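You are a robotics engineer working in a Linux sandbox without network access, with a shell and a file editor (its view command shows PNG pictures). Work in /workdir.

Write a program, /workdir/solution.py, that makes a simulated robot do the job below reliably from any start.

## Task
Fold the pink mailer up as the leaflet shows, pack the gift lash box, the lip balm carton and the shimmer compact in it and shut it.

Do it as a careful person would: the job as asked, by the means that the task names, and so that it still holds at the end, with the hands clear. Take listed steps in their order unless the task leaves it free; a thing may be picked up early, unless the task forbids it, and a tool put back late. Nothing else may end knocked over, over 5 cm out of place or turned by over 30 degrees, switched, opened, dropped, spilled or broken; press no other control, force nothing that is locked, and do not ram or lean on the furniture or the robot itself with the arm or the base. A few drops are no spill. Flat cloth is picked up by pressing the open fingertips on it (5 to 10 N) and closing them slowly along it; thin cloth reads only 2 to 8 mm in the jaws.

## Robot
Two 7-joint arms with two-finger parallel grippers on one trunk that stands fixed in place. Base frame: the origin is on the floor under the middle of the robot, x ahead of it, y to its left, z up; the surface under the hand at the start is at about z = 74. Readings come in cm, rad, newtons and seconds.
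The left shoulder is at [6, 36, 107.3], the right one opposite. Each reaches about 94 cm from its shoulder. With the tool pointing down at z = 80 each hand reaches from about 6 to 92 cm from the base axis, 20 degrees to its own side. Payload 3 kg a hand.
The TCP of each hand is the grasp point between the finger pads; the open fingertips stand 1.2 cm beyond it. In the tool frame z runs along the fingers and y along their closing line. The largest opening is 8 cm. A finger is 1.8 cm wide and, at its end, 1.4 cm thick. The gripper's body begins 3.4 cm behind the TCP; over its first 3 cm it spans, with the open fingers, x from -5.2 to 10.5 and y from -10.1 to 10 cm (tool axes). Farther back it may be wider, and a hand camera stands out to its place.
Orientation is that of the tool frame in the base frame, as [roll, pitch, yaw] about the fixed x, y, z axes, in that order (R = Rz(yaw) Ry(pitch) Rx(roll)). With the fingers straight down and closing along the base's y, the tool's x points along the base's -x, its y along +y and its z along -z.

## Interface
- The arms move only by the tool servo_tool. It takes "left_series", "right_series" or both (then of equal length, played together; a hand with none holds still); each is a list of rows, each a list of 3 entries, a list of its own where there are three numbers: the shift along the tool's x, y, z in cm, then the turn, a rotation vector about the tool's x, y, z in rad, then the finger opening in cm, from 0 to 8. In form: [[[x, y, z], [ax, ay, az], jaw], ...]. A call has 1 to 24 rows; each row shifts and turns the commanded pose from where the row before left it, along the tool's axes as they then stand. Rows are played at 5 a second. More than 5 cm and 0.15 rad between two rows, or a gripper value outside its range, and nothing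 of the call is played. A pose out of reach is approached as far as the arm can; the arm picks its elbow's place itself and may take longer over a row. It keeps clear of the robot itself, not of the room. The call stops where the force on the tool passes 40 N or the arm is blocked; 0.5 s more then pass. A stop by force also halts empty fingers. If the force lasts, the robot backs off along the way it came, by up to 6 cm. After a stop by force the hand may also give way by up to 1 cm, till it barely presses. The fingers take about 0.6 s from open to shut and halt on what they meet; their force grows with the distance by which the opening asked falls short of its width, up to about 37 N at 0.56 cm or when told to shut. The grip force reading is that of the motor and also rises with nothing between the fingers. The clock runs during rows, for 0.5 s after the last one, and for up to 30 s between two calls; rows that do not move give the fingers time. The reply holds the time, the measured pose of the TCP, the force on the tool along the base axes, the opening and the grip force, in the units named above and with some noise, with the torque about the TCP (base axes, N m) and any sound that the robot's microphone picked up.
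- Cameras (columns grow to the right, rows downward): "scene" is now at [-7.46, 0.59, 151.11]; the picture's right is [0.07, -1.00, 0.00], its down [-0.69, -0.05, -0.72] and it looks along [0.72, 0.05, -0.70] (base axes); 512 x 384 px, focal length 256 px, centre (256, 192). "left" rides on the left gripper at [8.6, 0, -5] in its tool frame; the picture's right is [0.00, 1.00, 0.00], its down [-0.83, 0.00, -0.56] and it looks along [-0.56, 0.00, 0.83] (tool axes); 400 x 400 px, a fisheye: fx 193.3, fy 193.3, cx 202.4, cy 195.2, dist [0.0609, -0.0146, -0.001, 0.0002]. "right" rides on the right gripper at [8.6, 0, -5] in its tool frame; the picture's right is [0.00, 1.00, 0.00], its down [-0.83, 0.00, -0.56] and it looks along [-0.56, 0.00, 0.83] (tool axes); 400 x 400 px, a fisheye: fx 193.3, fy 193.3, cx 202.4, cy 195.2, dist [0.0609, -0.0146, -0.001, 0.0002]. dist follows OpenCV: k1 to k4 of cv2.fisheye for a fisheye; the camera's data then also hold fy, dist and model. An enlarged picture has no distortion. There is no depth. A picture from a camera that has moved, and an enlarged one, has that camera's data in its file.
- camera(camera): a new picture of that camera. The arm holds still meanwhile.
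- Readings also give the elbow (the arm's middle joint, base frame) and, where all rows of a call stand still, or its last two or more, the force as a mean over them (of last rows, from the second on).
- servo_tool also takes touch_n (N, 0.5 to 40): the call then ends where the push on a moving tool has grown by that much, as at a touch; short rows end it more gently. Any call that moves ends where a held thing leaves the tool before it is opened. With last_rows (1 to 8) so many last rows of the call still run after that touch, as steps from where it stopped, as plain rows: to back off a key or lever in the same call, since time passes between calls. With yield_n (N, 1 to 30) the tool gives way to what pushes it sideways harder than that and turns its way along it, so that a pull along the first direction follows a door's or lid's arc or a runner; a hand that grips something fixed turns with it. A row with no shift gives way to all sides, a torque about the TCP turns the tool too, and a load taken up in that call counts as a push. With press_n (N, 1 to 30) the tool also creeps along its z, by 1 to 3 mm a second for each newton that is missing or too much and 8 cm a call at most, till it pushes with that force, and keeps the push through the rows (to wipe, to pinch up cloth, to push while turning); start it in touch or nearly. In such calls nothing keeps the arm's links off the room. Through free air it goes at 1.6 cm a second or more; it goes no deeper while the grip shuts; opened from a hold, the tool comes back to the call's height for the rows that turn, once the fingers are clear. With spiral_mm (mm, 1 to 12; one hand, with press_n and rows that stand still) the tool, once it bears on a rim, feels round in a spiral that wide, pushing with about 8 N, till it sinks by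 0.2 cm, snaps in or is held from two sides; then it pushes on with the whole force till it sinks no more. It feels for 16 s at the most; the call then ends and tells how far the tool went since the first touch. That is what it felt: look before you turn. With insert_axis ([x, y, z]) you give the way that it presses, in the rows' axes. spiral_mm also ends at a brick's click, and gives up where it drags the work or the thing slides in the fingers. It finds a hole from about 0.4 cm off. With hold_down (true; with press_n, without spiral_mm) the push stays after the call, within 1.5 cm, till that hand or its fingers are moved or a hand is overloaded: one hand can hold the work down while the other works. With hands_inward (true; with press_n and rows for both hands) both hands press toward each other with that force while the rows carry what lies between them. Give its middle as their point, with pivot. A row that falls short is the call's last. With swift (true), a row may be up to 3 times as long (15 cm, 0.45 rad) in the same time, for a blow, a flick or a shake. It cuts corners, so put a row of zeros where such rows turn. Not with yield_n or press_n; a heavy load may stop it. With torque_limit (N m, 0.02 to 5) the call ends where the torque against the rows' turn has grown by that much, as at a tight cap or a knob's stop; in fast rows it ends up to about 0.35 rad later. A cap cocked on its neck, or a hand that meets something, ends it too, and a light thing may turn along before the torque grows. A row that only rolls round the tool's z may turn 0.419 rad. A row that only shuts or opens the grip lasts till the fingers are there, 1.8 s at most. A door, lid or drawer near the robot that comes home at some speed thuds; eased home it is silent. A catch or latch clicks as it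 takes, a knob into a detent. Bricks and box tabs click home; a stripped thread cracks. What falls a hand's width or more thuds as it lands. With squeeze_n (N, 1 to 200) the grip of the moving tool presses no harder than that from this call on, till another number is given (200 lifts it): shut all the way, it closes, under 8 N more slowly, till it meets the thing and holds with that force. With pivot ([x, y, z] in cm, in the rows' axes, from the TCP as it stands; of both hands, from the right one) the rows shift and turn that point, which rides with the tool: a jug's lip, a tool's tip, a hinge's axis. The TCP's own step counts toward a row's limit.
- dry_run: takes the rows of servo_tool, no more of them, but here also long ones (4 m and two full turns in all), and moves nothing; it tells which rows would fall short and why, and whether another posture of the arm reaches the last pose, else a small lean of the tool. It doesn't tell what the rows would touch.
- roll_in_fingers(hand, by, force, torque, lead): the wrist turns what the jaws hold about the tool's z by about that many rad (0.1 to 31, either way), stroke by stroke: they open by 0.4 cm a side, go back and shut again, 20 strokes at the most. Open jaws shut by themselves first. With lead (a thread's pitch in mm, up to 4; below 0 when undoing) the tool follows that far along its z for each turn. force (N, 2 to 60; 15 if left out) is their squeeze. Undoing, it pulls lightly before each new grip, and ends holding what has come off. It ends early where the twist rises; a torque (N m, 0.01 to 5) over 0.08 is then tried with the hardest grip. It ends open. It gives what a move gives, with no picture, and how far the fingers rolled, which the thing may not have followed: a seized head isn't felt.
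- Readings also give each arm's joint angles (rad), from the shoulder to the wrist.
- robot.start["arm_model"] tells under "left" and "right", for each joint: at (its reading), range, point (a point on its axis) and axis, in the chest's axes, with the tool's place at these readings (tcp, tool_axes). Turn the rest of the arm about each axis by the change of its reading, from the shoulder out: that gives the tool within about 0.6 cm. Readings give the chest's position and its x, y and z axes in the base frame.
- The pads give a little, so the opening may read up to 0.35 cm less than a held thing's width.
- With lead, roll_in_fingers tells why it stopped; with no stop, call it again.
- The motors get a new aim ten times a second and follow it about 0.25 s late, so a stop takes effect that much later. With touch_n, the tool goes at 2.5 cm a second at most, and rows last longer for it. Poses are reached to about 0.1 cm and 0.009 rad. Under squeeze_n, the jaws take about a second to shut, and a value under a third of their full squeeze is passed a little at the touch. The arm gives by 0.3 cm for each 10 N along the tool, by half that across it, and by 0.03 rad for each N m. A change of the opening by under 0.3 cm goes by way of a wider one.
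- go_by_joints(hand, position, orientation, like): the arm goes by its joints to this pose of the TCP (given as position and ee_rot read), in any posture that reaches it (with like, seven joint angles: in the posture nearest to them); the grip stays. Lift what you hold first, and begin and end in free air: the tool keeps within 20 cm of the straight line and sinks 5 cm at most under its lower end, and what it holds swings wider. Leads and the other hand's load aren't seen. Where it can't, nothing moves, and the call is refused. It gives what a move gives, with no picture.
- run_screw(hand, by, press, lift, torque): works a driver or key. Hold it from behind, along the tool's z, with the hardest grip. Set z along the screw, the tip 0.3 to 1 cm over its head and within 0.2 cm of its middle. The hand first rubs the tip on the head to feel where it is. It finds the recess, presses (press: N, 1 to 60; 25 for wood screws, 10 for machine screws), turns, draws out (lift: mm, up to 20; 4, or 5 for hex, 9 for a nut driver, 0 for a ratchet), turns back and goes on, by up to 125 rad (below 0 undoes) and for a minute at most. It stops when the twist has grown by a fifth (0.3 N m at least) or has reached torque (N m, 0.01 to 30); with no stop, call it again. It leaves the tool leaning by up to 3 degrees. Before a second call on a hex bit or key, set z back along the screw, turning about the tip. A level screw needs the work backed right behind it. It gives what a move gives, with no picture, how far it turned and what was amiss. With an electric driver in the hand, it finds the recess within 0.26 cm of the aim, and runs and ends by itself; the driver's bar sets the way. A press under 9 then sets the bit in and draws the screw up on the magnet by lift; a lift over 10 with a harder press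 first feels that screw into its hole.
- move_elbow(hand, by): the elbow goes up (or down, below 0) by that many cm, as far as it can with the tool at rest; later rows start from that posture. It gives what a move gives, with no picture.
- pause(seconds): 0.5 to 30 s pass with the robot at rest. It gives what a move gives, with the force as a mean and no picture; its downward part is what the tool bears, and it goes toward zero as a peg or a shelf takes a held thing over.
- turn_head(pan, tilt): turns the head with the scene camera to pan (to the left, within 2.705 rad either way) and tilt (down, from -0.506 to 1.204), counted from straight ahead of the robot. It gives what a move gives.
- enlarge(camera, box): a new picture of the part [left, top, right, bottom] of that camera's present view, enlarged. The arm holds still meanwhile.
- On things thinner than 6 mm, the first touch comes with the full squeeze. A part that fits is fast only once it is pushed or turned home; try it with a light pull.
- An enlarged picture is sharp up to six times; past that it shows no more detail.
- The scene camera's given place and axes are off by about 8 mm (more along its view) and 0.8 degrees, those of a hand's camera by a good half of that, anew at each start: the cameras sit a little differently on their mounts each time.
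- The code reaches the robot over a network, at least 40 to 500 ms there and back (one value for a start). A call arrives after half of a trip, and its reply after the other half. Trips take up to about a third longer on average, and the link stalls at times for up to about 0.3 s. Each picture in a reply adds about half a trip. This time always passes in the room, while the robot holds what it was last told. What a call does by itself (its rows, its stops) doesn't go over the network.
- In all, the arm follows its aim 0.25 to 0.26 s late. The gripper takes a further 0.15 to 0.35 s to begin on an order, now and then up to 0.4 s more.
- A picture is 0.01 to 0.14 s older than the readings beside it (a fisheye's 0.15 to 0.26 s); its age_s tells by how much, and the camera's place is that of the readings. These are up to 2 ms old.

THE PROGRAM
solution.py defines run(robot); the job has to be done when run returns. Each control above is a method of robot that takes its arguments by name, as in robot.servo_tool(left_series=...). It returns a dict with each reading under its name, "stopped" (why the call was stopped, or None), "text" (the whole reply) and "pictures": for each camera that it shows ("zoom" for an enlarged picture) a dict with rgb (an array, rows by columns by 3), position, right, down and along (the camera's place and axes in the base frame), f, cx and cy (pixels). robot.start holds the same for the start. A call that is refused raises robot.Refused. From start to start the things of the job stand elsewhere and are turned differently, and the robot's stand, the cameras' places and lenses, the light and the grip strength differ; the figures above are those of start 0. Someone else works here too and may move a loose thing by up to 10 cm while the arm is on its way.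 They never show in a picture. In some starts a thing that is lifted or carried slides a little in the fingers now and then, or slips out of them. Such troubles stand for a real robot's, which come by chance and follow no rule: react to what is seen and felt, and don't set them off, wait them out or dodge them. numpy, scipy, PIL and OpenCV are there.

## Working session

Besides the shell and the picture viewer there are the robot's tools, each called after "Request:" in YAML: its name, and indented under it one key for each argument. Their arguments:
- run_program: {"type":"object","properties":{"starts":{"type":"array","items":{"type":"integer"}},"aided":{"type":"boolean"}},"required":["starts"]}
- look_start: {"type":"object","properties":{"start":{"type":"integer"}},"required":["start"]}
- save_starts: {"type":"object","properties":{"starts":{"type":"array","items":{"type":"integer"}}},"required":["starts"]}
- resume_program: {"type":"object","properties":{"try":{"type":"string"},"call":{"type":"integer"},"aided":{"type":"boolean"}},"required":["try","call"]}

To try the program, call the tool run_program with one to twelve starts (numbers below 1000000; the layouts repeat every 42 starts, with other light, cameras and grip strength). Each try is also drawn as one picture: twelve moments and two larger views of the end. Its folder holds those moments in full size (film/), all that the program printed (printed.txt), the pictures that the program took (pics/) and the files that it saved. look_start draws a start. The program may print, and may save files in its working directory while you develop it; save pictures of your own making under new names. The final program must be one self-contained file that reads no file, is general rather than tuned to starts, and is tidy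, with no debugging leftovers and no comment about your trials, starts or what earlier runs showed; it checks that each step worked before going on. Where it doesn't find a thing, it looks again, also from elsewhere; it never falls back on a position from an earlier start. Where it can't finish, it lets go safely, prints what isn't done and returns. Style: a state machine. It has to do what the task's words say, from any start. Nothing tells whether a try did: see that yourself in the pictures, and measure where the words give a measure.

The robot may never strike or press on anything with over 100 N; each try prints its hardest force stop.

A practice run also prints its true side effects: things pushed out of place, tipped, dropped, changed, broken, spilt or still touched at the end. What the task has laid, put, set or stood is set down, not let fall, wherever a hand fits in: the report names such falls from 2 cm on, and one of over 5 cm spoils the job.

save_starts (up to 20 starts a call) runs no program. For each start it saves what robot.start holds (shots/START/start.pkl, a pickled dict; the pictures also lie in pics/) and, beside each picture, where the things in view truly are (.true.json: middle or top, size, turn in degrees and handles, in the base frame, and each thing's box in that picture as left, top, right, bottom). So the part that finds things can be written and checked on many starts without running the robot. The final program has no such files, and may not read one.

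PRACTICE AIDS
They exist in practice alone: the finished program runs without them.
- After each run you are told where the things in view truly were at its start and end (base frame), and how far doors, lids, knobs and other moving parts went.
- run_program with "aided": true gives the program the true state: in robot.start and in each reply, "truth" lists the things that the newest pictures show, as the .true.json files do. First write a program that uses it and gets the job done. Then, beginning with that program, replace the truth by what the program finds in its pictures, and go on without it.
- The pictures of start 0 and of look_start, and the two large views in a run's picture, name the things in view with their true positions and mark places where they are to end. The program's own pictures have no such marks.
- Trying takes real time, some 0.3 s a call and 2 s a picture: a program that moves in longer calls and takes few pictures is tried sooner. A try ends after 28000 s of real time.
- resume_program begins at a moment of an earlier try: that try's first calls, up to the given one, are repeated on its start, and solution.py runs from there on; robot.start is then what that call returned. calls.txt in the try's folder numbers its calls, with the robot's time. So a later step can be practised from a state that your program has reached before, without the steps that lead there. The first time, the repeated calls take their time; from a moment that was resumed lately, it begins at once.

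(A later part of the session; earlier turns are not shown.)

```bash
cd /workdir && cat src/e_poses.py && cat src/a_base.py
```

```text
# ---------------------------------------------------------------- where the hands go

HELD = 88
RIDGE = 6.56


def leaning(frame, camera, right=0.0, back=0.0):
    """Tool axes with the camera's side turned this way in the frame and the wrist leaning right and back."""
    return turn_by(frame.along(-back, right, 0)) @ turn(UP, frame.yaw + camera + 180) @ FINGERS_DOWN


def from_side(frame, side, lean, forward=0.0):
    """Tool axes with the fingers pointing in from one side, the camera on top and the wrist swung forward."""
    return turn(UP, -side * forward) @ leaning(frame, 90 + 90 * side, right=side * lean)


def against(point, normal, axes, jaw=0.0, finger=None):
    """Fingertips pushing along the normal on the card through this point; only one, if a direction names it."""
    local = normal @ axes
    corner = vec(0.87, 1.4 if finger is None else 0.7, 0) * np.clip(local * (8, 3, 0), -1, 1)
    across = 0 if finger is None else np.sign(axes[:, 1] @ finger) * (jaw / 2 + 0.7)
    return Pose.by_tip(point - normal * (CARD / 2 + local @ corner), axes, jaw, y=across)


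def aside(side):
    return Pose(vec(38, -51 * side, 103), FINGERS_DOWN, 8)


def lookout(frame, side):
    """Beside the mailer and clear of it, with the hand's camera on it."""
    square = Frame(frame.x, frame.y, -90)
    return Pose.by_tip(square.point(25 * side, -5, 16), leaning(square, 30 * side - 90), 8)


def on_floor(frame, side, x):
    """This hand holding the floor down, its wrist leaning toward the lid and toward its own side."""
    swing = -side * np.clip(60 + side * wrap(frame.yaw + 90), 0, 40)
    axes = leaning(frame.moved(0, 0, swing), 90, back=35)
    return Pose.by_tip(frame.point(x, 3 - abs(swing) / 50, CARD + 0.5), axes, 8)


def at_edge(frame, x, finger, out, up, roll=0.0, swing=0.0, pry=0.0):
    """Open jaws at the front wall's edge, one finger's corner this far out from the crease and up from the table."""
    axes = turn(frame.along(1, 0, 0), pry) @ turn(UP, swing) @ leaning(frame, -90, right=-roll)
    return Pose.by_tip(frame.point(x + 2.4 * finger, -6.4 - out, up), axes, 2, -0.87, -2.4 * finger)


def round_front(frame, side, x, angle, jaw=0.0):
    """Jaws round the front wall, which stands at this angle."""
    return Pose.by_tip(frame.point(x, -6.4 - 3.6 * cos(angle), CARD / 2 + 3.6 * sin(angle)),
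                       leaning(frame, 90 - 90 * side, back=angle - 90), jaw)


def under_wing(frame, x, z, lean):
    return Pose.by_tip(frame.point(-x, 20.2, z), from_side(frame, -1, lean))


def behind_wing(frame, angle, radius=13.8):
    """The left fingers swinging the lid, and with it the back wall, by the left wing."""
    thickness = 0.87 * abs(cos(angle)) + 1.4 * abs(sin(angle)) + CARD / 2
    tip = frame.point(-11.5, 6.4 + radius * cos(angle) + thickness * sin(angle),
                      CARD / 2 + radius * sin(angle) - thickness * cos(angle))
    return Pose.by_tip(tip, from_side(frame, -1, ramp(angle, (90, 140), (86, 76)),
                                      -18 * sin(angle) * ramp(angle, (35, 70), (0, 1))))


def amid_floor(frame):
    return Pose.by_tip(frame.point(1, -0.5, 1.2), leaning(frame, -90), 8)


def on_right_flap(frame):
    return Pose.by_tip(frame.point(20.5, 0, CARD + 0.12), leaning(frame, 0, right=8), 8)


def on_back(frame, angle):
    """The right fingertips pressing the back wall over toward the floor."""
    return against(frame.point(3, 6.4 + 5.7 * cos(angle), CARD / 2 + 5.7 * sin(angle)),
                   frame.along(0, -sin(angle), cos(angle)), leaning(frame, 90), 8)


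def on_ear(frame, side, end, wall, angle, axes, height, radius, **jaws):
    """Pushing the ear of the front wall (end -1) or the back wall (end +1) inward."""
    up, inward = frame.along(0, end * cos(wall), sin(wall)), frame.along(0, -end * sin(wall), cos(wall))
    outward = frame.along(side, 0, 0)
    point = frame.point(10 * side, 6.4 * end, CARD / 2) + height * up
    return against(point + radius * (outward * cos(angle) + inward * sin(angle)),
                   inward * cos(angle) - outward * sin(angle), axes, **jaws)


def on_front_ear(frame, side, angle):
    return on_ear(frame, side, -1, HELD, angle, from_side(frame, side, 70), 4.4, ramp(angle, (30, 130), (4.2, 3.3)),
                  jaw=8, finger=frame.along(0, 1, 0))


def behind_back_ear(frame, side, wall, angle):
    """Level fingers that pass under the wing and bring the back ear forward."""
    behind = min(angle, 0)
    return on_ear(frame, side, 1, wall, max(angle, 0), from_side(frame, side, 75), 4.4, 4.6).shifted(
        5.9 * frame.along(side * (cos(behind) - 1), -sin(behind), 0))


def on_back_ear(frame, side, wall, angle):
    axes = leaning(frame, -90, right=side * ramp(angle, (90, 140), (12, 20)), back=-28)
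    return on_ear(frame, side, 1, wall, angle, axes, ramp(angle, (90, 130), (4.0, 4.6)),
                  ramp(angle, (30, 110), (4.4, 3.5)), jaw=8, finger=frame.along(-side, 0, 0))


def inner_wall_point(outer, top, radius):
    """Out from the side's crease and up, a point of the inner wall; top is the fold of both creases at the ridge."""
    way = vec(cos(outer + top), sin(outer + top))
    ridge = 6.3 * vec(cos(outer), sin(outer)) + 0.68 * vec(cos(outer + top / 2), sin(outer + top / 2))
    return ridge + radius * way + CARD / 2 * vec(way[1], 1 - way[0])


def under_flap(frame, side, x, z):
    return Pose.by_tip(frame.point(side * x, -3.5, z), from_side(frame, side, 55))


def on_flap(frame, side, outer, top):
    out, up = inner_wall_point(outer, top, 4.0)
    normal = frame.along(-side * sin(outer + top), 0, cos(outer + top))
    return against(frame.point(side * (10.33 + out), -3.5, up) + CARD / 2 * normal, normal,
                   from_side(frame, side, ramp(outer, (12, 35, 70), (55, 72, 78)), ramp(outer, (30, 80), (0, 15))))


def astride(frame, side, outer, top, radius, lean, gap=None):
    """One finger on the inner wall; with a gap, the other one stands that far outside the upright outer wall."""
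    out, up = (inner_wall_point(outer, top, radius)
               + vec(sin(outer + top), -cos(outer + top)) * 1.4 * max(0, sin(outer + top + lean)))
    jaw = 5.6 if gap is None else (CARD / 2 + gap - out) / cos(lean)
    return Pose.by_tip(frame.point(side * (10.33 + out), -1, up), leaning(frame, -90, right=side * lean), jaw,
                       y=side * jaw / 2)


def on_outer(frame, side, outer):
    """Wide jaws over a side that is half rolled in, the outer finger bringing the outer wall upright."""
    return Pose.by_tip(frame.point(side * (10.5 + 4.6 * cos(outer)), -1, CARD / 2 + 4.6 * sin(outer)),
                       leaning(frame, -90, right=side * 26), 8, y=-side * 4)


def round_ridge(frame, side, width, z, jaw=None):
    """Upright jaws round both walls of a side, centred for walls this wide."""
    return Pose.by_tip(frame.point(side * (10.47 - max(width, 0.96) / 2), -1, z), leaning(frame, -90),
                       width if jaw is None else jaw)


def round_gift(gift, frame, z):
    """The right hand's open jaws round a gift, leaning no more than it takes to reach it and least across the jaws."""
    facing, jaw = bearing(1, frame.origin), gift.width + 2.4
    upright = turn(UP, facing if gift.round else facing + wrap(frame.yaw + 90 - facing, 180)) @ FINGERS_DOWN
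    pose = min((Pose.by_tip(frame.point(0, 0, BOARD), upright @ turn_by(vec(across, along, 0)), jaw)
                for across in range(-14, 15, 2) for along in range(-24, 25, 3)),
               key=lambda pose: max(pose.stretch(1) - 78.7, 0) + 4 * abs(pose.axes[2, 1]) + abs(pose.axes[2, 0]))
    return pose.raised(z + (jaw / 2 + 1.4) * abs(pose.axes[2, 1]))


def behind_gift(gift, frame, push):
    """The right hand's shut fingers 1 cm short of the end from which a gift is pushed this way along its length."""
    return round_gift(gift, frame.moved(0, -np.sign(push) * (gift.corners[:, 1].max() + 1.9)), 0.4).opened(0)


def over_slot(frame, x, z):
    return Pose.by_tip(frame.point(x, 0, z), leaning(frame, -90, right=-2.4 * x if abs(x) < 9 else 0))


def lid_point(frame, x, lid, radius):
    """A point of the lid, which leans this far forward from upright."""
    return frame.point(x, 6.89 - radius * sin(lid), 6.42 + radius * cos(lid))


def round_tuck(frame, lid, angle, jaw, x=5.8):
    fold = turn(frame.along(1, 0, 0), lid + angle)
    tip = lid_point(frame, 0, lid, 12.46) + fold @ frame.along(x, 0, 3.2)
    return Pose.by_tip(tip, fold @ from_side(frame, 1, 70), jaw)


def on_wing(frame, side, lid, angle):
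    return against(lid_point(frame, 9.22 * side, lid, 6) + 3.4 * frame.along(side * cos(angle), -sin(angle), 0),
                   frame.along(-side * sin(angle), -cos(angle), 0), from_side(frame, side, 88))


def round_wing(frame, side, lid, x, ahead, jaw):
    """Level jaws round the lid and its wing, the front finger this far ahead of the lid."""
    return Pose.by_tip(lid_point(frame, side * x, lid, 6) + frame.along(0, jaw / 2 - ahead, 0),
                       from_side(frame, side, 88), jaw)


def on_ridge(frame, z, x=10.05):
    """The right fingers lying on the right side's ridge."""
    return Pose.by_tip(frame.point(x, -0.5, RIDGE + z), from_side(frame, 1, 80), 7, x=-0.87)


def on_tuck(frame, lid, tuck, lean, slack):
    """The left hand's front finger drawing the lid down by its tuck flap."""
    slope = lid + tuck
    tip = (lid_point(frame, 3.5, lid, 12.46) + 2.9 * frame.along(0, -sin(slope), cos(slope)) + frame.along(0, slack, 0)
           + (CARD / 2 + 1.4 * max(0, cos(slope - lean))) * frame.along(0, cos(slope), sin(slope)))
    return Pose.by_tip(tip, leaning(frame, 180, back=-lean), 4, y=-2)


def on_lid(frame, lid, lean, jaw):
    """The left hand's back finger on top of the lid."""
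    tip = lid_point(frame, 3.5, lid, 9.2) + CARD / 2 * frame.along(0, cos(lid), sin(lid))
    return Pose.by_tip(tip, leaning(frame, 180, back=-lean), jaw, y=jaw / 2)
"""Folds a roll-end mailer from its flat blank, packs three gifts in it and shuts it.

Lengths are in cm and angles in degrees. The mailer's own frame has its origin under the middle of
the floor panel, X along the long side, Y toward the lid and Z up. A side is +1 (the mailer's right,
worked by the right hand) or -1 (its left, worked by the left hand).
"""
import contextlib
import enum
import itertools
import re

import cv2
import numpy as np
from scipy.ndimage import map_coordinates
from scipy.optimize import least_squares
from scipy.spatial.transform import Rotation

TABLE = 74.0
CARD = 0.28
HAND = {1: 'right', -1: 'left'}
SHOULDER = {side: np.array([6.0, -36.0 * side, 107.3]) for side in HAND}
UP = np.array([0.0, 0.0, 1.0])
FINGERS_DOWN = np.diag([-1.0, 1.0, -1.0])


class Trouble(Exception):
    """A step did not go as it should."""


class Stopped(Trouble):
    """A move ended early because a hand met something."""


# ---------------------------------------------------------------- geometry

def vec(*values):
    return np.array(values, float)


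def cos(angle):
    return np.cos(np.radians(angle))


def sin(angle):
    return np.sin(np.radians(angle))


def wrap(angle, period=360):
    return (angle + period / 2) % period - period / 2


def ramp(x, xs, ys):
    return float(np.interp(x, xs, ys))


def unit(v):
    return v / np.maximum(np.linalg.norm(v, axis=-1, keepdims=True), 1e-9)


def turn(axis, angle):
    """Rotation matrix about a unit axis."""
    x, y, z = axis
    cross = np.array([[0, -z, y], [z, 0, -x], [-y, x, 0]], float)
    return np.eye(3) + sin(angle) * cross + (1 - cos(angle)) * cross @ cross


def turn_by(rotation_vector):
    return turn(unit(rotation_vector), np.linalg.norm(rotation_vector))


def bearing(side, point):
    """Direction in which a point lies from a shoulder."""
    offset = point[:2] - SHOULDER[side][:2]
    return np.degrees(np.arctan2(offset[1], offset[0]))


class Frame:
    """An upright frame on the table."""

    def __init__(self, x, y, yaw):
        self.x, self.y, self.yaw = float(x), float(y), float(yaw)
        self.origin = vec(x, y, TABLE)
        self.axes = turn(UP, yaw)

    def point(self, x, y, z):
        return self.origin + self.axes @ vec(x, y, z)

    def along(self, x, y, z):
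        return self.axes @ vec(x, y, z)

    def to_base(self, points):
        return points @ self.axes.T + self.origin

    def to_local(self, points):
        return (points - self.origin) @ self.axes

    def moved(self, x, y, yaw=0):
        return Frame(*self.point(x, y, 0)[:2], self.yaw + yaw)

    def toward(self, other, part):
        return Frame(*(self.origin + (other.origin - self.origin) * part)[:2],
                     self.yaw + wrap(other.yaw - self.yaw) * part)

    def gap(self, other, radius=12):
        """How far points within the radius lie apart between the two frames."""
        return np.linalg.norm(other.origin - self.origin) + radius * abs(np.radians(wrap(other.yaw - self.yaw)))


# ---------------------------------------------------------------- the mailer's shape

class Panel:
    """A convex piece of card, given by its outline in the flat blank and by the crease it hangs on."""

    def __init__(self, parent, pivot, axis, outline):
        self.parent, self.pivot, self.axis = parent, vec(*pivot, CARD / 2), vec(*axis, 0)
        self.outline = np.array(outline, float)
        ends = np.roll(self.outline, -1, axis=0)
        self.normals = unit((ends - self.outline)[:, ::-1] * (1, -1))
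        self.normals *= np.sign(((self.outline - self.outline.mean(0)) * self.normals).sum(1))[:, None]
        self.limits = (self.outline * self.normals).sum(1)
        rim, outward = [], []
        for start, end, normal in zip(self.outline, ends, self.normals):
            count = max(1, round(np.linalg.norm(end - start) / 0.6))
            rim += [start + (end - start) * (k + 0.5) / count for k in range(count)]
            outward += [normal] * count
        self.rim = np.c_[rim, np.full(len(rim), CARD / 2)]
        self.outward = np.c_[outward, np.zeros(len(rim))]
        self.cut = None

    def covers(self, points, margin=0.0):
        return (points[:, :2] @ self.normals.T <= self.limits + margin).all(1)


def rectangle(x0, x1, y0, y1):
    return [(x0, y0), (x1, y0), (x1, y1), (x0, y1)]


def make_panels():
    tuck = [(8.75, 25.16), (8.75, 28.8), (8.42, 29.8), (7.72, 30.52), (6.7, 30.85)]
    ear = [(10, 6.7), (10, 12.5), (13.6, 12.25), (16, 10.9), (16, 7.05), (15.6, 6.7)]
    wing = [(9.22, 12.9), (11, 13.55), (12.3, 14.75), (13.5, 16.3), (14.6, 18.3), (14.6, 22.62), (9.22, 24.53)]
    panels = {
        'floor': Panel(None, (0, 0), (1, 0), rectangle(-10.33, 10.33, -6.4, 6.4)),
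        'front': Panel('floor', (0, -6.4), (-1, 0), rectangle(-10, 10, -12.7, -6.4)),
        'back': Panel('floor', (0, 6.4), (1, 0), rectangle(-10, 10, 6.4, 12.7)),
        'lid': Panel('back', (0, 12.7), (1, 0), rectangle(-9.22, 9.22, 12.7, 25.16)),
        'tuck': Panel('lid', (0, 25.16), (1, 0), tuck + [(-x, y) for x, y in tuck[::-1]]),
    }
    for side, hand in HAND.items():
        for name, parent, hinge, outline in (
                ('front ear', 'front', 10, [(x, -y) for x, y in ear]),
                ('back ear', 'back', 10, ear),
                ('outer', 'floor', 10.33, rectangle(10.33, 16.63, -6.55, 6.55)),
                ('ridge', f'{hand} outer', 16.63, rectangle(16.63, 17.31, -6.2, 6.2)),
                ('inner', f'{hand} ridge', 17.31, [(17.31, -6.13), (23.44, -5.83), (23.44, 5.83), (17.31, 6.13)]),
                ('wing', 'lid', 9.22, wing)):
            panels[f'{hand} {name}'] = Panel(parent, (side * hinge, 0), (0, -side),
                                             [(side * x, y) for x, y in outline])
    for name, panel in panels.items():
        x, y = abs(panel.rim[:, 0]), panel.rim[:, 1]
        notch, tabs = np.hypot(x, y + 12.7) < 1.5, (x > 23.3) & (abs(abs(y) - 3.3) < 1.4)
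        plain = ~notch & ~tabs & ((abs(y) > 7.1) | ('ear' not in name))
        panel.rim, panel.outward = panel.rim[plain], panel.outward[plain]
        beyond = panel.rim + 0.08 * panel.outward
        panel.cut = ~np.any([other.covers(beyond) for other in panels.values() if other is not panel], axis=0)
    return panels


PANELS = make_panels()


class Mailer:
    """Where the mailer stands and how far each crease is folded."""

    def __init__(self, frame, folds=None):
        self.frame, self.folds = frame, dict.fromkeys(PANELS, 0.0) | (folds or {})

    def but(self, folds=None, frame=None):
        return Mailer(frame or self.frame, self.folds | (folds or {}))

    def placements(self):
        """For each panel, the rotation and shift from the flat blank to the base frame."""
        placed = {None: (self.frame.axes, self.frame.origin)}
        for name, panel in PANELS.items():
            rotation, shift = placed[panel.parent]
            if self.folds[name]:
                fold = turn(panel.axis, self.folds[name])
                rotation, shift = rotation @ fold, rotation @ (panel.pivot - fold @ panel.pivot) + shift
            placed[name] = rotation, shift
        del placed[None]
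        return placed

    def standing(self):
        """In its own frame, those of its corners that a hand over the table would strike."""
        corners = self.frame.to_local(np.vstack(self.outlines()))
        return corners[corners[:, 2] > 4] * (1, 1, 0)

    def outlines(self):
        return [np.c_[PANELS[name].outline, np.zeros(len(PANELS[name].outline))] @ rotation.T + shift
                for name, (rotation, shift) in self.placements().items()]


def family(name):
    """A panel and all that hang on it."""
    return [name] + [member for child, panel in PANELS.items() if panel.parent == name for member in family(child)]
```

```bash
cd /workdir && cat src/d_arms.py && cat dev/inject.py && cat dev/debug.py
```

```text
# ---------------------------------------------------------------- the arms

class Pose:
    """A hand's grasp point, tool axes and opening."""

    BODY = np.array([(0, y, -6.8, 3.6) for y in (-7.5, -3.7, 0, 3.7, 7.5)] + [(0, 0, z, 5.3) for z in (-14, -21, -28)]
                    + [(-3.6, 0, z, 2.1) for z in (-6.3, -9, -11.5)] + [(5.5, 0, -5.2, 2), (8.8, 0, -5, 2.2)])

    def __init__(self, position, axes, jaw):
        self.position, self.axes, self.jaw = np.asarray(position, float), axes, float(jaw)

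    @classmethod
    def by_tip(cls, point, axes, jaw=0.0, x=0.0, y=0.0):
        """The pose that has the point (x, y) of the fingertips' plane at this place."""
        return cls(point - axes @ vec(x, y, 1.2), axes, jaw)

    @classmethod
    def from_parts(cls, parts, jaw):
        return cls(parts[:3], turn_by(parts[3:6]) @ turn(UP, parts[6]) @ FINGERS_DOWN, jaw)

    def parts(self, side):
        """Place, lean and heading; the heading is counted so that the last joint stays in its range."""
        axis = np.cross(self.axes[:, 2], UP)
        lean = unit(axis) * np.degrees(np.arctan2(np.linalg.norm(axis), -self.axes[2, 2]))
        level = turn_by(-lean) @ self.axes @ FINGERS_DOWN
        middle = bearing(side, self.wrist()) + side * ramp(np.linalg.norm(lean), (40, 55), (30, 0))
        return np.r_[self.position, lean, middle + wrap(np.degrees(np.arctan2(level[1, 0], level[0, 0])) - middle)]

    def tip(self, x=0.0, y=0.0):
        return self.position + self.axes @ vec(x, y, 1.2)

    def wrist(self):
        return self.position - 20.7 * self.axes[:, 2]

    def stretch(self, side):
        return np.linalg.norm(self.wrist() - SHOULDER[side])

    def shifted(self, offset):
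        return Pose(self.position + offset, self.axes, self.jaw)

    def raised(self, height):
        return self.shifted(height * UP)

    def backed(self, distance):
        return self.shifted(-distance * self.axes[:, 2])

    def opened(self, jaw):
        return Pose(self.position, self.axes, jaw)

    def turned(self, point, axis, angle):
        rotation = turn(axis, angle)
        return Pose(point + rotation @ (self.position - point), rotation @ self.axes, self.jaw)

    def carried(self, start, end):
        """The pose that is to the second frame what this one is to the first."""
        return Pose(end.to_base(start.to_local(self.position)), end.axes @ start.axes.T @ self.axes, self.jaw)

    def balls(self):
        """The hand's shape, as centres and radii."""
        fingers = [(0, way * (self.jaw / 2 + out), z, radius)
                   for way in (-1, 1) for out, z, radius in ((0.7, 0.2, 1.1), (1.3, -2, 1.6))]
        balls = np.vstack([self.BODY, fingers])
        return np.c_[balls[:, :3] @ self.axes.T + self.position, balls[:, 3]]


class Arms:
    """Both arms, moved through poses; keeps the newest readings and the pose that each hand was last sent to."""

    def __init__(self, robot):
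        self.robot, self.readings, self.clicks = robot, robot.start, 0
        self.aims = {side: self.pose(side).opened(min(8, self.width(side))) for side in HAND}

    def call(self, control, **arguments):
        reply = getattr(self.robot, control)(**arguments)
        if 'left_position' in reply:
            self.readings = reply
        self.clicks += sum(line.count('click') for line in reply['text'].splitlines() if line.startswith('heard'))
        return reply

    def read(self, side, name):
        return np.array(self.readings[f'{HAND[side]}_{name}'], float)

    def pose(self, side):
        return Pose(self.read(side, 'position'), Rotation.from_euler('xyz', self.read(side, 'ee_rot')).as_matrix(),
                    self.width(side))

    def width(self, side):
        return float(self.read(side, 'width'))

    def force(self, side):
        return self.read(side, 'contact_force')

    def balls(self):
        """The shape of both hands and forearms."""
        forearms = [np.linspace([*self.pose(side).backed(28).position, 7], [*self.read(side, 'elbow'), 8], 6)
                    for side in HAND]
        return np.vstack(forearms + [self.pose(side).balls() for side in HAND])

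    def wait(self, seconds):
        self.call('pause', seconds=seconds)

    def go(self, side, *poses, **options):
        self.move({side: poses}, **options)

    def grip(self, side, jaw, **options):
        self.go(side, self.aims[side].opened(jaw), **options)

    def move(self, paths, step=3.0, **options):
        """Takes the hands through their poses, in time with each other."""
        series = self.in_steps(paths, step)
        while any(series.values()):
            done = self.play({side: poses[:24] for side, poses in series.items()}, options)
            series = self.in_steps({side: poses[done:] for side, poses in series.items()}, step)
        for side, (*_, goal) in paths.items():
            if self.adrift(side, 0.35):
                self.play({side: [self.aims[side]] * 2}, {})
            miss = np.linalg.norm(self.pose(side).position - goal.position)
            if self.adrift(side, 0.35):
                self.aims[side] = self.pose(side).opened(goal.jaw)
            if miss > 2.5:
                raise Trouble(f'the {HAND[side]} hand fell {miss:.0f} cm short')

    def in_steps(self, paths, step):
        """The paths from the hands' aims on, with poses put in so that no row shifts farther than the step."""
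        series, last = {side: [] for side in paths}, self.aims
        for poses in zip(*paths.values()):
            goals = dict(zip(paths, poses))
            ends = {side: (last[side].parts(side), goals[side].parts(side)) for side in paths}
            size = max(max(np.linalg.norm(end[:3] - start[:3]) / step, np.linalg.norm(end[3:] - start[3:]) / 6.3)
                       for start, end in ends.values())
            for side, (start, end) in ends.items():
                series[side] += [Pose.from_parts(parts, goals[side].jaw)
                                 for parts in np.linspace(start, end, max(1, int(np.ceil(size - 1e-6))) + 1)[1:]]
            last = goals
        return series

    def adrift(self, side, distance):
        """Whether the hand is this far from its aim though nothing pushes it."""
        return (np.linalg.norm(self.pose(side).position - self.aims[side].position) > distance
                and np.linalg.norm(self.force(side)) < 2.8)

    def play(self, series, options):
        """Sends one call's rows; gives the number of them that ran."""
        rows = {f'{HAND[side]}_series': [
            [((end.position - start.position) @ start.axes).tolist(),
             Rotation.from_matrix(start.axes.T @ end.axes).as_rotvec().tolist(), end.jaw]
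            for start, end in zip([self.aims[side], *poses], poses)] for side, poses in series.items()}
        stopped = self.call('servo_tool', **rows, **options)['stopped']
        wanted = self.aims | {side: poses[-1] for side, poses in series.items()}
        self.aims = {side: self.pose(side).opened(aim.jaw) if stopped else aim for side, aim in wanted.items()}
        if not stopped:
            return 24
        if 'left the tool' not in stopped:
            raise Stopped(stopped)
        for side in HAND.keys() - series.keys():
            self.go(side, wanted[side])
        row = re.search(r'row (\d+)', stopped)
        return min(max(1, int(row[1]) - 1), 24) if row else 24

    def feel(self, side, pose, step=0.15):
        """Goes slowly to the pose, or only as far as the first touch."""
        with contextlib.suppress(Stopped):
            self.go(side, pose, step=step, touch_n=5)

    def bear(self, side, push, pull=0.0, twist=None):
        """Adjusts a hand that rests on something till it presses down this hard, and pulls and twists it as asked."""
        outward = turn(UP, bearing(side, self.aims[side].position))[:, 0]
        for _ in range(6):
            excess = self.force(side) - push * UP + pull
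            spin = 0 if twist is None else np.clip(self.read(side, 'ft_torque')[2] + twist, -0.4, 0.4)
            if abs(excess[2]) < 3 and np.hypot(*excess[:2]) < (4 if twist is None else 1.8) and abs(spin) < 0.1:
                return
            change = np.clip(excess / (40, 40, 22), -0.6, 0.5)
            aim = self.aims[side].shifted(change + 0.3 * change[2] * outward)
            self.go(side, aim.turned(aim.tip(), UP, 2 * spin), step=0.25)
        if self.force(side)[2] < push / 2:
            raise Trouble(f'the {HAND[side]} hand finds nothing to press on')

    def rest_on(self, side, pose, push):
        """Lowers the fingertips onto the card at this pose and presses."""
        self.go(side, pose.raised(0.8))
        self.go(side, pose.raised(-0.3), step=0.25)
        self.bear(side, push)

    def lift_off(self, side):
        """Takes the load off a hand that presses on something, without dragging that along, and raises it a little."""
        unloaded = self.pose(side).opened(self.aims[side].jaw)
        self.go(side, unloaded, unloaded.raised(0.7), step=0.4)

    def set_elbow(self, side, swing=0):
        """Gives an upright hand's arm its plain posture, or one with the elbow swung outward."""
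        aim = self.aims[side]
        facing = side * np.radians(bearing(side, aim.position))
        like = (vec(facing, 0.1, 0, 2.4, 0, 0.65, facing - side * np.radians(aim.parts(side)[6]))
                + swing / 50 * vec(1.3, -0.95, -1.35, 0.25, -1.05, 0.4, 0.72))
        if abs(self.read(side, 'joint angles') - like)[[0, 2, 4]].max() > 0.27:
            self.call('go_by_joints', hand=HAND[side], position=aim.position.tolist(), like=like.tolist(),
                      orientation=Rotation.from_matrix(aim.axes).as_euler('xyz').tolist())

# ======== fault injection (never in the final program)
import linecache, sys as _sys
PLANS = {
 (56, 10): [('fold_back', 'behind_wing(frame, angle, ramp', 1, 1.0), ('roll_in', 'self.arms.go(side, *path', 1, 1.0), ('raise_flap', 'path[-1].shifted', 2, 0.6), ('fold_tuck', 'np.linspace(start, 92', 1, 0.5), ('shut', '*path, step=1', 1, 0.45)],
 (54, 25): [('start_back', 'range(32, 86', 1, 0.6), ('fold_ears', 'path[0].shifted(out + 2', 1, 0.6), ('roll_in', 'self.arms.go(side, *path', 2, 1.0), ('fold_wing', 'path[0].shifted(frame', 1, 1.0), ('shut', '*path, step=1', 1, 0.85)],
 (53, 16): [('fold_ears', 'path[0].shifted(out + 5', 2, 0.6), ('roll_in', 'self.arms.go(side, *path', 1, 0.55), ('latch', 'at(z, 1.1) for z in (2.5', 2, 1.0), ('put_in', 'gift.slot, 9', 1, 0.6), ('fold_wing', 'closing[:-1]', 2, 1.0), ('shut', 'on_lid(frame, 92, 0, 6.5)', 1, 1.0)],
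}
_seen = {}
_move2 = Arms.move
def move2(self, paths, step=3.0, **o):
    f = _sys._getframe(1)
    while f.f_code.co_name in ('go', 'grip', 'move', 'feel'): f = f.f_back
    if D.job and D.job.mailer and 'plan' not in _seen:
        _seen['plan'] = PLANS[min(PLANS, key=lambda p: np.hypot(p[0] - D.job.frame.x, p[1] - D.job.frame.y))]
    for entry in _seen.get('plan', ()):
        if f.f_code.co_name == entry[0] and entry[1] in linecache.getline(f.f_code.co_filename, f.f_lineno):
            _seen[entry] = _seen.get(entry, 0) + 1
            if _seen[entry] == entry[2]:
                _move2(self, {s: p[:max(1, round(len(p) * entry[3]))] for s, p in paths.items()}, step, **o)
                raise Trouble(f'INJECTED {entry}')
    _move2(self, paths, step, **o)
Arms.move = move2

# ======== debug layer (never in the final program)
import pickle, traceback, time as _time
np.set_printoptions(precision=2, suppress=True, linewidth=200)
OVERRIDE = @OVERRIDE@
MAXFAIL = @MAXFAIL@
STOP = @STOP@
TN = {'front wall': 'front', 'back wall': 'back', 'lid': 'lid', 'tuck flap': 'tuck'}
for _h in ('left', 'right'):
    TN.update({f'{_h} front ear': f'{_h} front ear', f'{_h} back ear': f'{_h} back ear', f'{_h} outer wall': f'{_h} outer',
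               f'{_h} wall top': f'{_h} ridge', f'{_h} inner wall': f'{_h} inner', f'{_h} lid wing': f'{_h} wing'})
PIV = {'back wall': (0, 6.4), 'front wall': (0, -6.4), 'left outer wall': (-10.33, 0), 'right outer wall': (10.33, 0)}
RESUME = @RESUME@
RESUME = RESUME and pickle.loads(__import__('base64').b64decode(RESUME))
class D: done = 0; T = {}; fresh = {}; n = 0; looks = 0; views = None; fails = 0; job = None
def sh(name): return ''.join(w[0] for w in name.split()) if ' ' in name else 'LID' if name == 'lid' else name[:2]
def fr(f): return f'({f.x:.1f},{f.y:.1f},{f.yaw:.1f})'
_call = Arms.call
def call(self, control, **k):
    D.n += 1; r = _call(self, control, **k)
    if 'left_position' in r:
        with open('joints.txt', 'a') as f: print(D.n, *[round(float(v), 3) for h in ('left', 'right') for n in ('joint angles', 'contact_force') for v in r[f'{h}_{n}']], file=f)
    D.text = r['text']
    t = r.get('truth')
    if t and r.get('pictures'):
        for x in (t.get('things', []) if isinstance(t, dict) else t): D.T[x['name']] = x; D.fresh[x['name']] = x
    for l in r['text'].splitlines():
        if l.startswith('heard'): print(f'  #{D.n}', l[:80])
    if r.get('stopped') and 'as much as was asked' not in r['stopped']: print(f'  #{D.n} STOP', r['stopped'][:110])
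    return r
Arms.call = call
_move = Arms.move
def move(self, paths, step=3.0, **o):
    import sys
    f = sys._getframe(1)
    while f.f_code.co_name in ('go', 'grip', 'move', 'move2', 'feel'): f = f.f_back
    try: _move(self, paths, step, **o)
    finally:
        for s in paths:
            p = self.pose(s); g = paths[s][-1]; e = p.position - g.position; F = self.force(s)
            a = np.degrees(Rotation.from_matrix(p.axes.T @ g.axes).magnitude())
            if np.linalg.norm(e) > 1.3 and np.linalg.norm(F) < 6 and 'touch_n' not in o: print('   text:', *[l[:200] for l in D.text.splitlines() if not l.startswith(('left_', 'right_', 'time', 'chest', 'head', 'truth'))][:4])
            hot = np.linalg.norm(F) > 33 or (np.linalg.norm(F) < 6 and (np.linalg.norm(e) > 0.45 or a > 2.5) and 'touch_n' not in o)
            print(('!' if hot else '.') + f' #{D.n} {f.f_code.co_name}:{f.f_lineno} {HAND[s][0]} e{e} {a:.0f}d F{np.round(F)} w{self.width(s):.2f}/{float(self.read(s, "finger_force")):.0f}'
                  + (f' q{np.round(self.read(s, "joint angles"), 1)}' if hot else ''))
Arms.move = move
def true_mailer(m):
    T = D.fresh
    if 'pink mailer' not in T: return None, {}
    c = T['pink mailer']; A = [(0, 0)]; B = [c['centre'][:2]]; yaw = c['yaw']
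    for n, x in T.items():
        if n[12:] in PIV: A.append(PIV[n[12:]]); B.append(x['pivot'][:2])
    A = np.array(A, float); B = np.array(B); a = A - A.mean(0); b = B - B.mean(0)
    if len(A) > 2: yaw += np.clip(wrap(np.degrees(np.arctan2((a[:, 0] * b[:, 1] - a[:, 1] * b[:, 0]).sum(), (a * b).sum())) - yaw), -.5, .5)
    folds = {TN[n[12:]]: x['now'] for n, x in T.items() if n[12:] in TN and 'now' in x}
    return Frame(*(B.mean(0) - turn(UP, yaw)[:2, :2] @ A.mean(0)), yaw), folds
_round = Eyes.round_mailer
def round_mailer(self, m):
    D.fresh = {}; D.views = _round(self, m); return D.views
Eyes.round_mailer = round_mailer
_follow = follow_mailer
def follow_mailer(mailer, views, doubts, loose, cameras=()):
    import sys
    if len(views) == 1: return _follow(mailer, views, doubts, loose, cameras)
    f = sys._getframe(2); G, folds = true_mailer(mailer); D.looks += 1; mounts = {k: v.copy() for k, v in views[0].mounts.items()}
    pickle.dump(dict(views=[(v.picture, v.camera, v.arms) for v in views], mounts=mounts, frame=(mailer.frame.x, mailer.frame.y, mailer.frame.yaw),
                     folds=mailer.folds, doubts=doubts, loose=loose, cameras=cameras, true=G and (G.x, G.y, G.yaw), true_folds=folds, things=dict(D.fresh),
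                     where=f.f_code.co_name, call=D.n), open(f'look{D.looks:02d}.pkl', 'wb'))
    t = _time.process_time()
    m = _follow(mailer, views, doubts, loose, cameras)
    out = f'L{D.looks} #{D.n} t{D.job.arms.readings["time_s"]:.0f} {f.f_code.co_name} a{agreement(m, views):.2f} {_time.process_time() - t:.0f}s '
    dn = [n for c in doubts for n in c[0]]
    if G:
        out += f'{fr(G)} err{np.r_[G.to_local(m.frame.origin)[:2], wrap(m.frame.yaw - G.yaw)]} '
        out += ' '.join(f'{sh(n)}={a:.0f}' + (f'({m.folds[n]:.0f})' if abs(m.folds[n] - a) > 4 else '') for n, a in folds.items() if abs(m.folds[n] - a) > 4 or n in ('front', 'back', 'lid') or n in dn) + ' |' + ' '.join(f'{sh(n)}~{m.folds[n]:.0f}' for n in dn if n not in folds)
        if OVERRIDE:
            m = m.but({n: a for n, a in folds.items() if abs(m.folds[n] - a) > 5 and (n in loose or abs(a) > 8) and not (n == 'front' and D.job.holder)}, G if G.gap(m.frame) > 0.5 else None)
    else: out += fr(m.frame) + ' ' + ' '.join(f'{sh(n)}={a:.0f}' for n, a in m.folds.items() if abs(a) > 2)
    print(out); return m
class Halt(Exception): pass
def _wrap(name):
    old = getattr(Job, name)
    def new(self, *a):
        D.job = self
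        if RESUME and D.done < RESUME['done']:
            if not D.done: load_state(self, RESUME)
            D.done += 1; return
        top = __import__('sys')._getframe(1).f_code.co_name == 'run' and name != 'recover'
        print(f'== {name} {[getattr(x, "name", x) for x in a]} #{D.n} t{self.arms.readings["time_s"]:.0f}')
        if name == STOP: raise Halt()
        try: r = old(self, *a)
        except Trouble as e:
            D.fails += 1
            if D.fails >= MAXFAIL:
                print('TROUBLE', e); self.eyes.round_mailer(self.mailer) if self.mailer else None; G, folds = true_mailer(None)
                print('   true', G and fr(G), ' '.join(f'{sh(n)}={x:.0f}' for n, x in folds.items() if abs(x) > 2)); raise Halt()
            raise
        if name == 'survey':
            G, _ = true_mailer(None)
            print('   survey', fr(self.frame), G and np.r_[G.to_local(self.frame.origin)[:2], wrap(self.frame.yaw - G.yaw)], 'edge', self.table.edge, *[fr(f) for f in self.table.gifts.values()])
        if name == 'pack' and a[0].name in D.T: x = D.T[a[0].name]; print('   lies', self.frame.to_local(np.array(x['centre'])), x['yaw'])
        D.done += top
        pickle.dump({k: v for k, v in dump_state(self).items()}, open(f'state{D.n}.pkl', 'wb'))
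        return r
    setattr(Job, name, new)
def dump_state(j):
    tf = lambda f: (f.x, f.y, f.yaw)
    return dict(done=D.done, frame=tf(j.frame), folds=j.mailer.folds, mounts=j.eyes.mounts, holder=j.holder, grasp=j.grasp and (j.grasp.position, j.grasp.axes), latched=j.latched,
                unpacked=[GIFTS.index(g) for g in j.unpacked], edge=j.table.edge, low=j.table.low, tall=j.table.tall, gifts={GIFTS.index(g): tf(f) for g, f in j.table.gifts.items()},
                aims={s: (p.position, p.axes, p.jaw) for s, p in j.arms.aims.items()}) if j.table else {}
def load_state(j, s):
    j.mailer = Mailer(Frame(*s['frame']), s['folds']); j.eyes.mounts.update(s['mounts']); j.holder = s['holder']; j.latched = s['latched']
    j.grasp = s['grasp'] and Pose(*s['grasp'], 0); j.unpacked = [GIFTS[i] for i in s['unpacked']]
    t = j.table = Table.__new__(Table); t.edge, t.low, t.tall = s['edge'], s['low'], s['tall']; t.gifts = {GIFTS[i]: Frame(*f) for i, f in s['gifts'].items()}
    j.arms.aims = {k: Pose(*v) for k, v in s['aims'].items()}; j.eyes.overview = j.eyes.view('scene')
for _n in ('survey', 'fold_front', 'fold_back', 'fold_ears', 'fold_side', 'pack', 'fold_tuck', 'fold_wing', 'shut', 'recover'): _wrap(_n)
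_run = run
def run(robot):
    try: _run(robot)
    except Halt: print('HALT')
    except Exception: print(traceback.format_exc())
    for _ in range(40): print(' ' * 100)
```

```bash
cd /workdir && for s in 43 87 86; do echo "=== $s"; awk '/INJECTED.*roll_in/{f=1} f' runs/065_start$s/printed.txt | grep -vE "^\. .*(withdraw|step_aside|take_front|stand_front|free_hands|let_go|carry)" | cut -c1-190 | head -42; done
```

```text
=== 43
Could not roll in the right side: INJECTED ('roll_in', 'self.arms.go(side, *path', 1, 1.0).
== recover [] #211 t444
L13 #226 t475 recover a0.77 2s (53.1,21.9,-90.8) err[ 0.    0.14 -0.05] ri=53 rr=32 ro=50 |fr~53
== fold_side [1] #226 t475
. #234 press_front:1242 l e[ 0.03 -0.03  0.69] 0d F[-2.  3. 21.] w0.27/29
. #235 bear:763 l e[ 0.01 -0.09  0.47] 0d F[-1. -0. 14.] w0.24/29
  #237 STOP stopped in row 12 (right hand): the force on the tool passed its limit at 40 N (the readings are from after th
   text: right joints allow a turn about the tool's z of: [1.745, -4.887] stops so far: 1, the hardest at 40 N stopped in row 12 (right hand): the force on the tool passed its limit at 40 N 
! #237 roll_in:1540 r e[0.18 0.38 1.84] 4d F[-1.  1. -0.] w5.63/18 q[ 1.   0.7 -0.2  1.8  0.4  0.6  0.6]
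Could not roll in the right side: stopped in row 12 (right hand): the force on the tool passed its limit at 40 N (the readings are from after the stop); the commanded pose is now the measure
== recover [] #237 t502
L14 #253 t536 recover a0.74 2s (54.5,21.8,-91.9) err[0.   0.17 0.17] ri=70(54) rr=1(18) ro=50 rbe=85(81) |fr~53
== fold_side [1] #253 t536
. #261 press_front:1242 l e[-0.    0.06  0.63] 0d F[-3.  2. 17.] w0.26/29
! #263 roll_in:1540 r e[0.07 0.17 1.96] 1d F[-7. -6. 33.] w6.05/29 q[ 1.   0.8 -0.2  1.7  0.2  0.7  0.7]
  #264 STOP stopped in row 2 (right hand): the force on the tool passed its limit at 40 N (the readings are from after the
   text: right joints allow a turn about the tool's z of: [1.745, -4.887] stops so far: 2, the hardest at 40 N stopped in row 2 (right hand): the force on the tool passed its limit at 40 N (
! #264 latch:1547 r e[0.28 1.47 2.56] 1d F[ 1. -1.  4.] w6.11/28 q[ 1.   0.8 -0.2  1.6  0.2  0.7  0.7]
Could not roll in the right side: stopped in row 2 (right hand): the force on the tool passed its limit at 40 N (the readings are from after the stop); the commanded pose is now the measured
== recover [] #264 t564
L15 #280 t596 recover a0.75 2s (55.8,21.9,-93.3) err[0.02 0.18 0.11] ri=84(37) rr=-20(32) ro=49(44) rbe=85(77) |fr~53
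== fold_side [1] #280 t596
L16 #295 t626 present a0.76 0s (52.0,22.0,-90.2) err[-0.03  0.11  0.09] fr=87 ba=81 ri=84(39) rr=-20(24) LID=3 |
. #296 press_front:1242 l e[-0.03  0.    0.69] 0d F[-4.  4. 22.] w0.25/28
. #297 bear:763 l e[-0.02 -0.07  0.44] 0d F[-1. -1. 11.] w0.25/29
. #298 bear:763 l e[ 0.04 -0.06  0.67] 1d F[ 0. -0. 17.] w0.25/29
. #300 roll_in:1540 r e[ 0.11 -0.18  0.82] 1d F[-1. -8. 16.] w4.07/25
. #301 latch:1547 r e[0.06 0.28 0.35] 0d F[3. 5. 3.] w3.76/29
. #302 latch:1554 r e[0.05 0.03 0.35] 0d F[2. 1. 3.] w3.76/28
. #303 latch:1566 r e[0.2  0.22 1.36] 0d F[-2. -2. 23.] w3.71/27
. #304 press:1562 r e[0.31 0.3  1.73] 1d F[-1. -1. 29.] w3.62/24
. #305 latch:1571 r e[-0.    0.12 -0.05] 1d F[2. 3. 0.] w3.60/23
. #306 latch:1572 r e[-0.    0.05 -0.01] 0d F[-0.  3.  0.] w3.63/7
! #307 press:1562 r e[0.33 0.26 2.02] 1d F[-2. -1. 33.] w3.64/11 q[ 1.   0.8 -0.2  1.7  0.3  0.6  0.7]
! #308 press:1562 r e[0.4  0.2  2.03] 1d F[-2. -2. 34.] w3.58/28 q[ 1.   0.8 -0.2  1.7  0.3  0.6  0.7]
. #309 latch:1575 r e[-0.06  0.03 -0.1 ] 0d F[ 0.  5. -0.] w3.58/28
. #310 latch:1576 r e[-0.06  0.01  0.04] 0d F[ 1.  4. -0.] w3.58/28
. #311 press:1562 r e[0.22 0.21 1.71] 0d F[-2. -0. 28.] w3.58/28
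. #312 latch:1571 r e[-0.08  0.02 -0.07] 0d F[2. 5. 0.] w3.58/28
. #313 latch:1572 r e[-0.11 -0.03 -0.05] 0d F[0. 4. 0.] w3.63/7
! #314 press:1562 r e[0.3  0.22 2.01] 1d F[-1. -1. 33.] w3.60/14 q[ 1.   0.8 -0.2  1.7  0.2  0.6  0.7]
! #315 press:1562 r e[0.35 0.17 2.01] 1d F[-2. -2. 36.] w3.55/28 q[ 1.   0.8 -0.2  1.7  0.2  0.6  0.7]
=== 87
Could not roll in the right side: INJECTED ('roll_in', 'self.arms.go(side, *path', 1, 0.55).
== recover [] #215 t470
L14 #230 t504 recover a0.66 2s (54.5,21.8,-93.1) err[0.09 0.08 0.32] ri=1(65) rr=36(67) ro=49(56) |fr~54
== fold_side [1] #230 t504
. #238 press_front:1242 l e[0.02 0.03 0.85] 0d F[-4.  4. 23.] w0.28/36
. #239 bear:763 l e[ 0.03 -0.06  0.52] 0d F[-3.  3. 13.] w0.28/37
. #240 bear:763 l e[ 0.07 -0.14  0.63] 1d F[ 2.  1. 16.] w0.28/37
  #242 STOP stopped in row 4 (right hand): the force on the tool passed its limit at 41 N (the readings are from after the
   text: right joints allow a turn about the tool's z of: [1.92, -5.061] stops so far: 1, the hardest at 41 N stopped in row 4 (right hand): the force on the tool passed its limit at 41 N (t
! #242 roll_in:1540 r e[ 0.43 -0.51  4.29] 17d F[ 0. -2.  5.] w4.23/0 q[0.7 0.7 0.1 1.9 0.5 0.4 0.3]
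Could not roll in the right side: stopped in row 4 (right hand): the force on the tool passed its limit at 41 N (the readings are from after the stop); the commanded pose is now the measured
== recover [] #242 t533
! #246 step_aside:1201 r e[ 0.   -0.23 -0.94] 1d F[-0. -0. -0.] w7.98/0 q[-0.  -0.6 -0.4  2.7 -0.3  1.  -0.2]
L15 #258 t568 recover a0.76 2s (55.7,21.9,-94.1) err[0.05 0.04 0.22] ri=1(38) rr=62(29) ro=49 rbe=84(79) |fr~55
== fold_side [1] #258 t568
L16 #273 t600 present a0.74 1s (52.1,22.1,-89.7) err[-0.04 -0.01 -0.31] fr=87 ba=82 ri=1(41) rr=62(26) |
. #274 press_front:1242 l e[ 0.02 -0.02  0.77] 0d F[-3.  4. 25.] w0.28/37
. #275 bear:763 l e[-0.02 -0.08  0.37] 0d F[-0.  0.  9.] w0.28/37
. #276 bear:763 l e[ 0.05 -0.1   0.67] 0d F[-3.  2. 20.] w0.28/38
. #277 bear:763 l e[ 0.04 -0.13  0.46] 1d F[ 2. -1. 12.] w0.28/36
. #278 bear:763 l e[ 0.05 -0.12  0.65] 1d F[ 1.  0. 17.] w0.28/37
  #280 STOP stopped in row 8 (right hand): the force on the tool passed its limit at 42 N (the readings are from after the
. #280 roll_in:1540 r e[0.16 0.13 3.57] 9d F[ 0. -3.  6.] w4.63/36
Could not roll in the right side: stopped in row 8 (right hand): the force on the tool passed its limit at 42 N (the readings are from after the stop); the commanded pose is now the measured
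== recover [] #280 t616
! #284 free_hands:1279 r e[ 0.01 -0.17 -0.77] 1d F[ 1. -0. -0.] w4.88/0 q[ 0.9  0.5 -0.1  1.9  0.4  0.6  0.5]
L17 #297 t652 recover a0.78 2s (53.3,22.2,-91.1) err[ 0.07  0.02 -0.03] ri=-1(27) rr=62(35) ro=49 |fr~55
== fold_side [1] #297 t652
. #305 press_front:1242 l e[ 0.06 -0.04  0.84] 1d F[-2.  5. 25.] w0.26/37
. #306 bear:763 l e[-0.01 -0.15  0.42] 1d F[-1. -2. 12.] w0.26/37
. #307 bear:763 l e[ 0.05 -0.1   0.62] 1d F[-1.  1. 17.] w0.26/37
  #309 STOP stopped in row 8 (right hand): the force on the tool passed its limit at 43 N (the readings are from after the
. #309 roll_in:1540 r e[0.2  0.33 3.96] 10d F[-0. -1.  7.] w4.29/18
Could not roll in the right side: stopped in row 8 (right hand): the force on the tool passed its limit at 43 N (the readings are from after the stop); the commanded pose is now the measured
! #312 free_hands:1277 r e[ 0.   -0.11 -0.52] 0d F[-0. -1.  1.] w4.29/0 q[ 0.9  0.7 -0.1  1.8  0.4  0.5  0.5]
! #315 step_aside:1201 r e[-0.56  0.03 -0.27] 0d F[-0.  0. -0.] w8.00/0 q[ 0.2 -0.7 -0.6  2.7 -0.4  1.1 -0.1]
Not done: roll in the right side, roll in the left side, pack the gift lash box, pack the lip balm carton, pack the shimmer compact, fold the tuck flap, fold the right wing, fold the left wi
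                                                                                                    
                                                                                                    
                                                                                                    
                                                                                                    
                                                                                                    
=== 86
Could not roll in the left side: INJECTED ('roll_in', 'self.arms.go(side, *path', 2, 1.0).
== recover [] #324 t678
L19 #340 t711 recover a0.79 2s (52.1,14.9,-90.3) err[ 0.   -0.13 -0.03] li=19(31) lr=54(43) lo=51 |fr~85
== fold_side [-1] #340 t711
. #346 press_front:1242 r e[0.05 0.07 0.67] 0d F[-4. -5. 17.] w0.27/27
. #347 bear:763 r e[0.14 0.18 0.64] 0d F[-1. -3. 17.] w0.27/27
. #349 roll_in:1540 l e[ 0.13 -0.39  1.19] 1d F[-6. -8. 24.] w5.56/26
! #350 latch:1547 l e[ 0.23 -1.02  1.26] 1d F[ -5. -21.  25.] w5.54/26 q[0.3 0.4 0.  2.5 0.1 0.3 0.2]
. #351 latch:1554 l e[ 0.23 -0.64  1.23] 1d F[ -5. -11.  27.] w5.52/25
. #352 latch:1554 l e[ 0.22 -0.27  1.2 ] 1d F[-5. -4. 26.] w5.48/24
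  #353 STOP stopped in row 8 (left hand): the force on the tool passed its limit at 44 N (the readings are from after the 
   text: left joints allow a turn about the tool's z of: [4.712, 0.0] stops so far: 1, the hardest at 44 N stopped in row 8 (left hand): the force on the tool passed its limit at 44 N (the r
! #353 latch:1566 l e[ 0.51 -0.56  2.27] 2d F[-1. -2.  2.] w5.34/22 q[0.2 0.4 0.  2.5 0.1 0.3 0.2]
Could not roll in the left side: stopped in row 8 (left hand): the force on the tool passed its limit at 44 N (the readings are from after the stop); the commanded pose is now the measured o
== recover [] #353 t742
L20 #369 t774 recover a0.80 2s (51.9,15.1,-91.4) err[-0.02 -0.16 -0.04] li=74(47) lr=6(29) lo=50 |fr~85
== fold_side [-1] #369 t774
. #376 press_front:1242 r e[0.02 0.07 0.47] 0d F[-4. -6. 19.] w0.27/27
. #377 bear:763 r e[0.08 0.19 0.32] 0d F[-2. -1. 15.] w0.27/27
. #379 roll_in:1540 l e[-0.02  0.08  0.06] 0d F[ 1.  2. -0.] w3.43/2
. #380 latch:1547 l e[0.01 0.05 0.05] 0d F[-2.  0. -2.] w0.89/14
. #381 latch:1566 l e[ 0.3  -0.09  0.98] 1d F[ 2. -2. 18.] w1.21/3
. #382 press:1562 l e[ 0.44 -0.04  1.44] 1d F[ 0. -1. 30.] w1.28/5
  #383 STOP stopped in row 4 (left hand): the held thing left the tool; the commanded pose is now the measured one
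. #384 play:744 r e[0.08 0.17 0.3 ] 1d F[2. 4. 5.] w0.27/27
. #385 latch:1571 l e[-0.04  0.02  0.02] 0d F[-1. -1.  1.] w1.09/1
. #386 latch:1572 l e[-0.04  0.05  0.02] 0d F[-0.  0.  0.] w0.90/8
  #387 heard: click, click
! #387 press:1562 l e[0.48 0.07 1.53] 1d F[-4.  7. 38.] w0.98/15 q[ 0.2  0.4 -0.   2.5 -0.   0.2  0.2]
. #388 press:1562 l e[0.42 0.02 1.28] 1d F[-0.  4. 28.] w1.45/0
. #389 latch:1579 l e[-0.03  0.14 -0.03] 0d F[-1.  0.  0.] w3.05/0
L21 #394 t826 fold_side a0.70 2s (51.6,15.2,-91.3) err[-0.02  0.05  0.25] fr=87 ba=88 LID=-0 li=90 |lo~88 lr~93
== pack ['gift lash box'] #394 t826
. #398 pack:1584 l e[-0.13 -0.21 -0.04] 0d F[-0.  0.  0.] w7.98/0
! #400 step_aside:1201 r e[0.4  0.04 0.25] 0d F[-0.  1. -1.] w8.01/0 q[-0.2 -0.6 -0.3  2.7 -0.2  1.  -0.3]
L22 #404 t840 pack a0.80 1s (51.6,15.2,-91.5) err[-0.04 -0.06  0.24] LID=0 fr=87 ba=88 |
. #407 pick_up:1628 r e[ 0.05 -0.12 -0.08] 0d F[-0. -0. -1.] w6.91/0
. #408 hover_over:1617 r e[-0.03 -0.05 -0.15] 0d F[ 1. -0.  1.] w6.91/0
. #410 pick_up:1639 r e[-0.06  0.09  0.01] 0d F[-1.  0.  0.] w6.91/0
. #411 pick_up:1640 r e[-0.03 -0.08 -0.01] 0d F[ 0.  0. -0.] w6.91/0
. #412 pick_up:1641 r e[0.07 0.02 0.84] 0d F[ 0. -1.  1.] w6.91/0
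. #413 pick_up:1642 r e[-0.07  0.01 -0.03] 0d F[ 0. -0. -1.] w6.91/0
```

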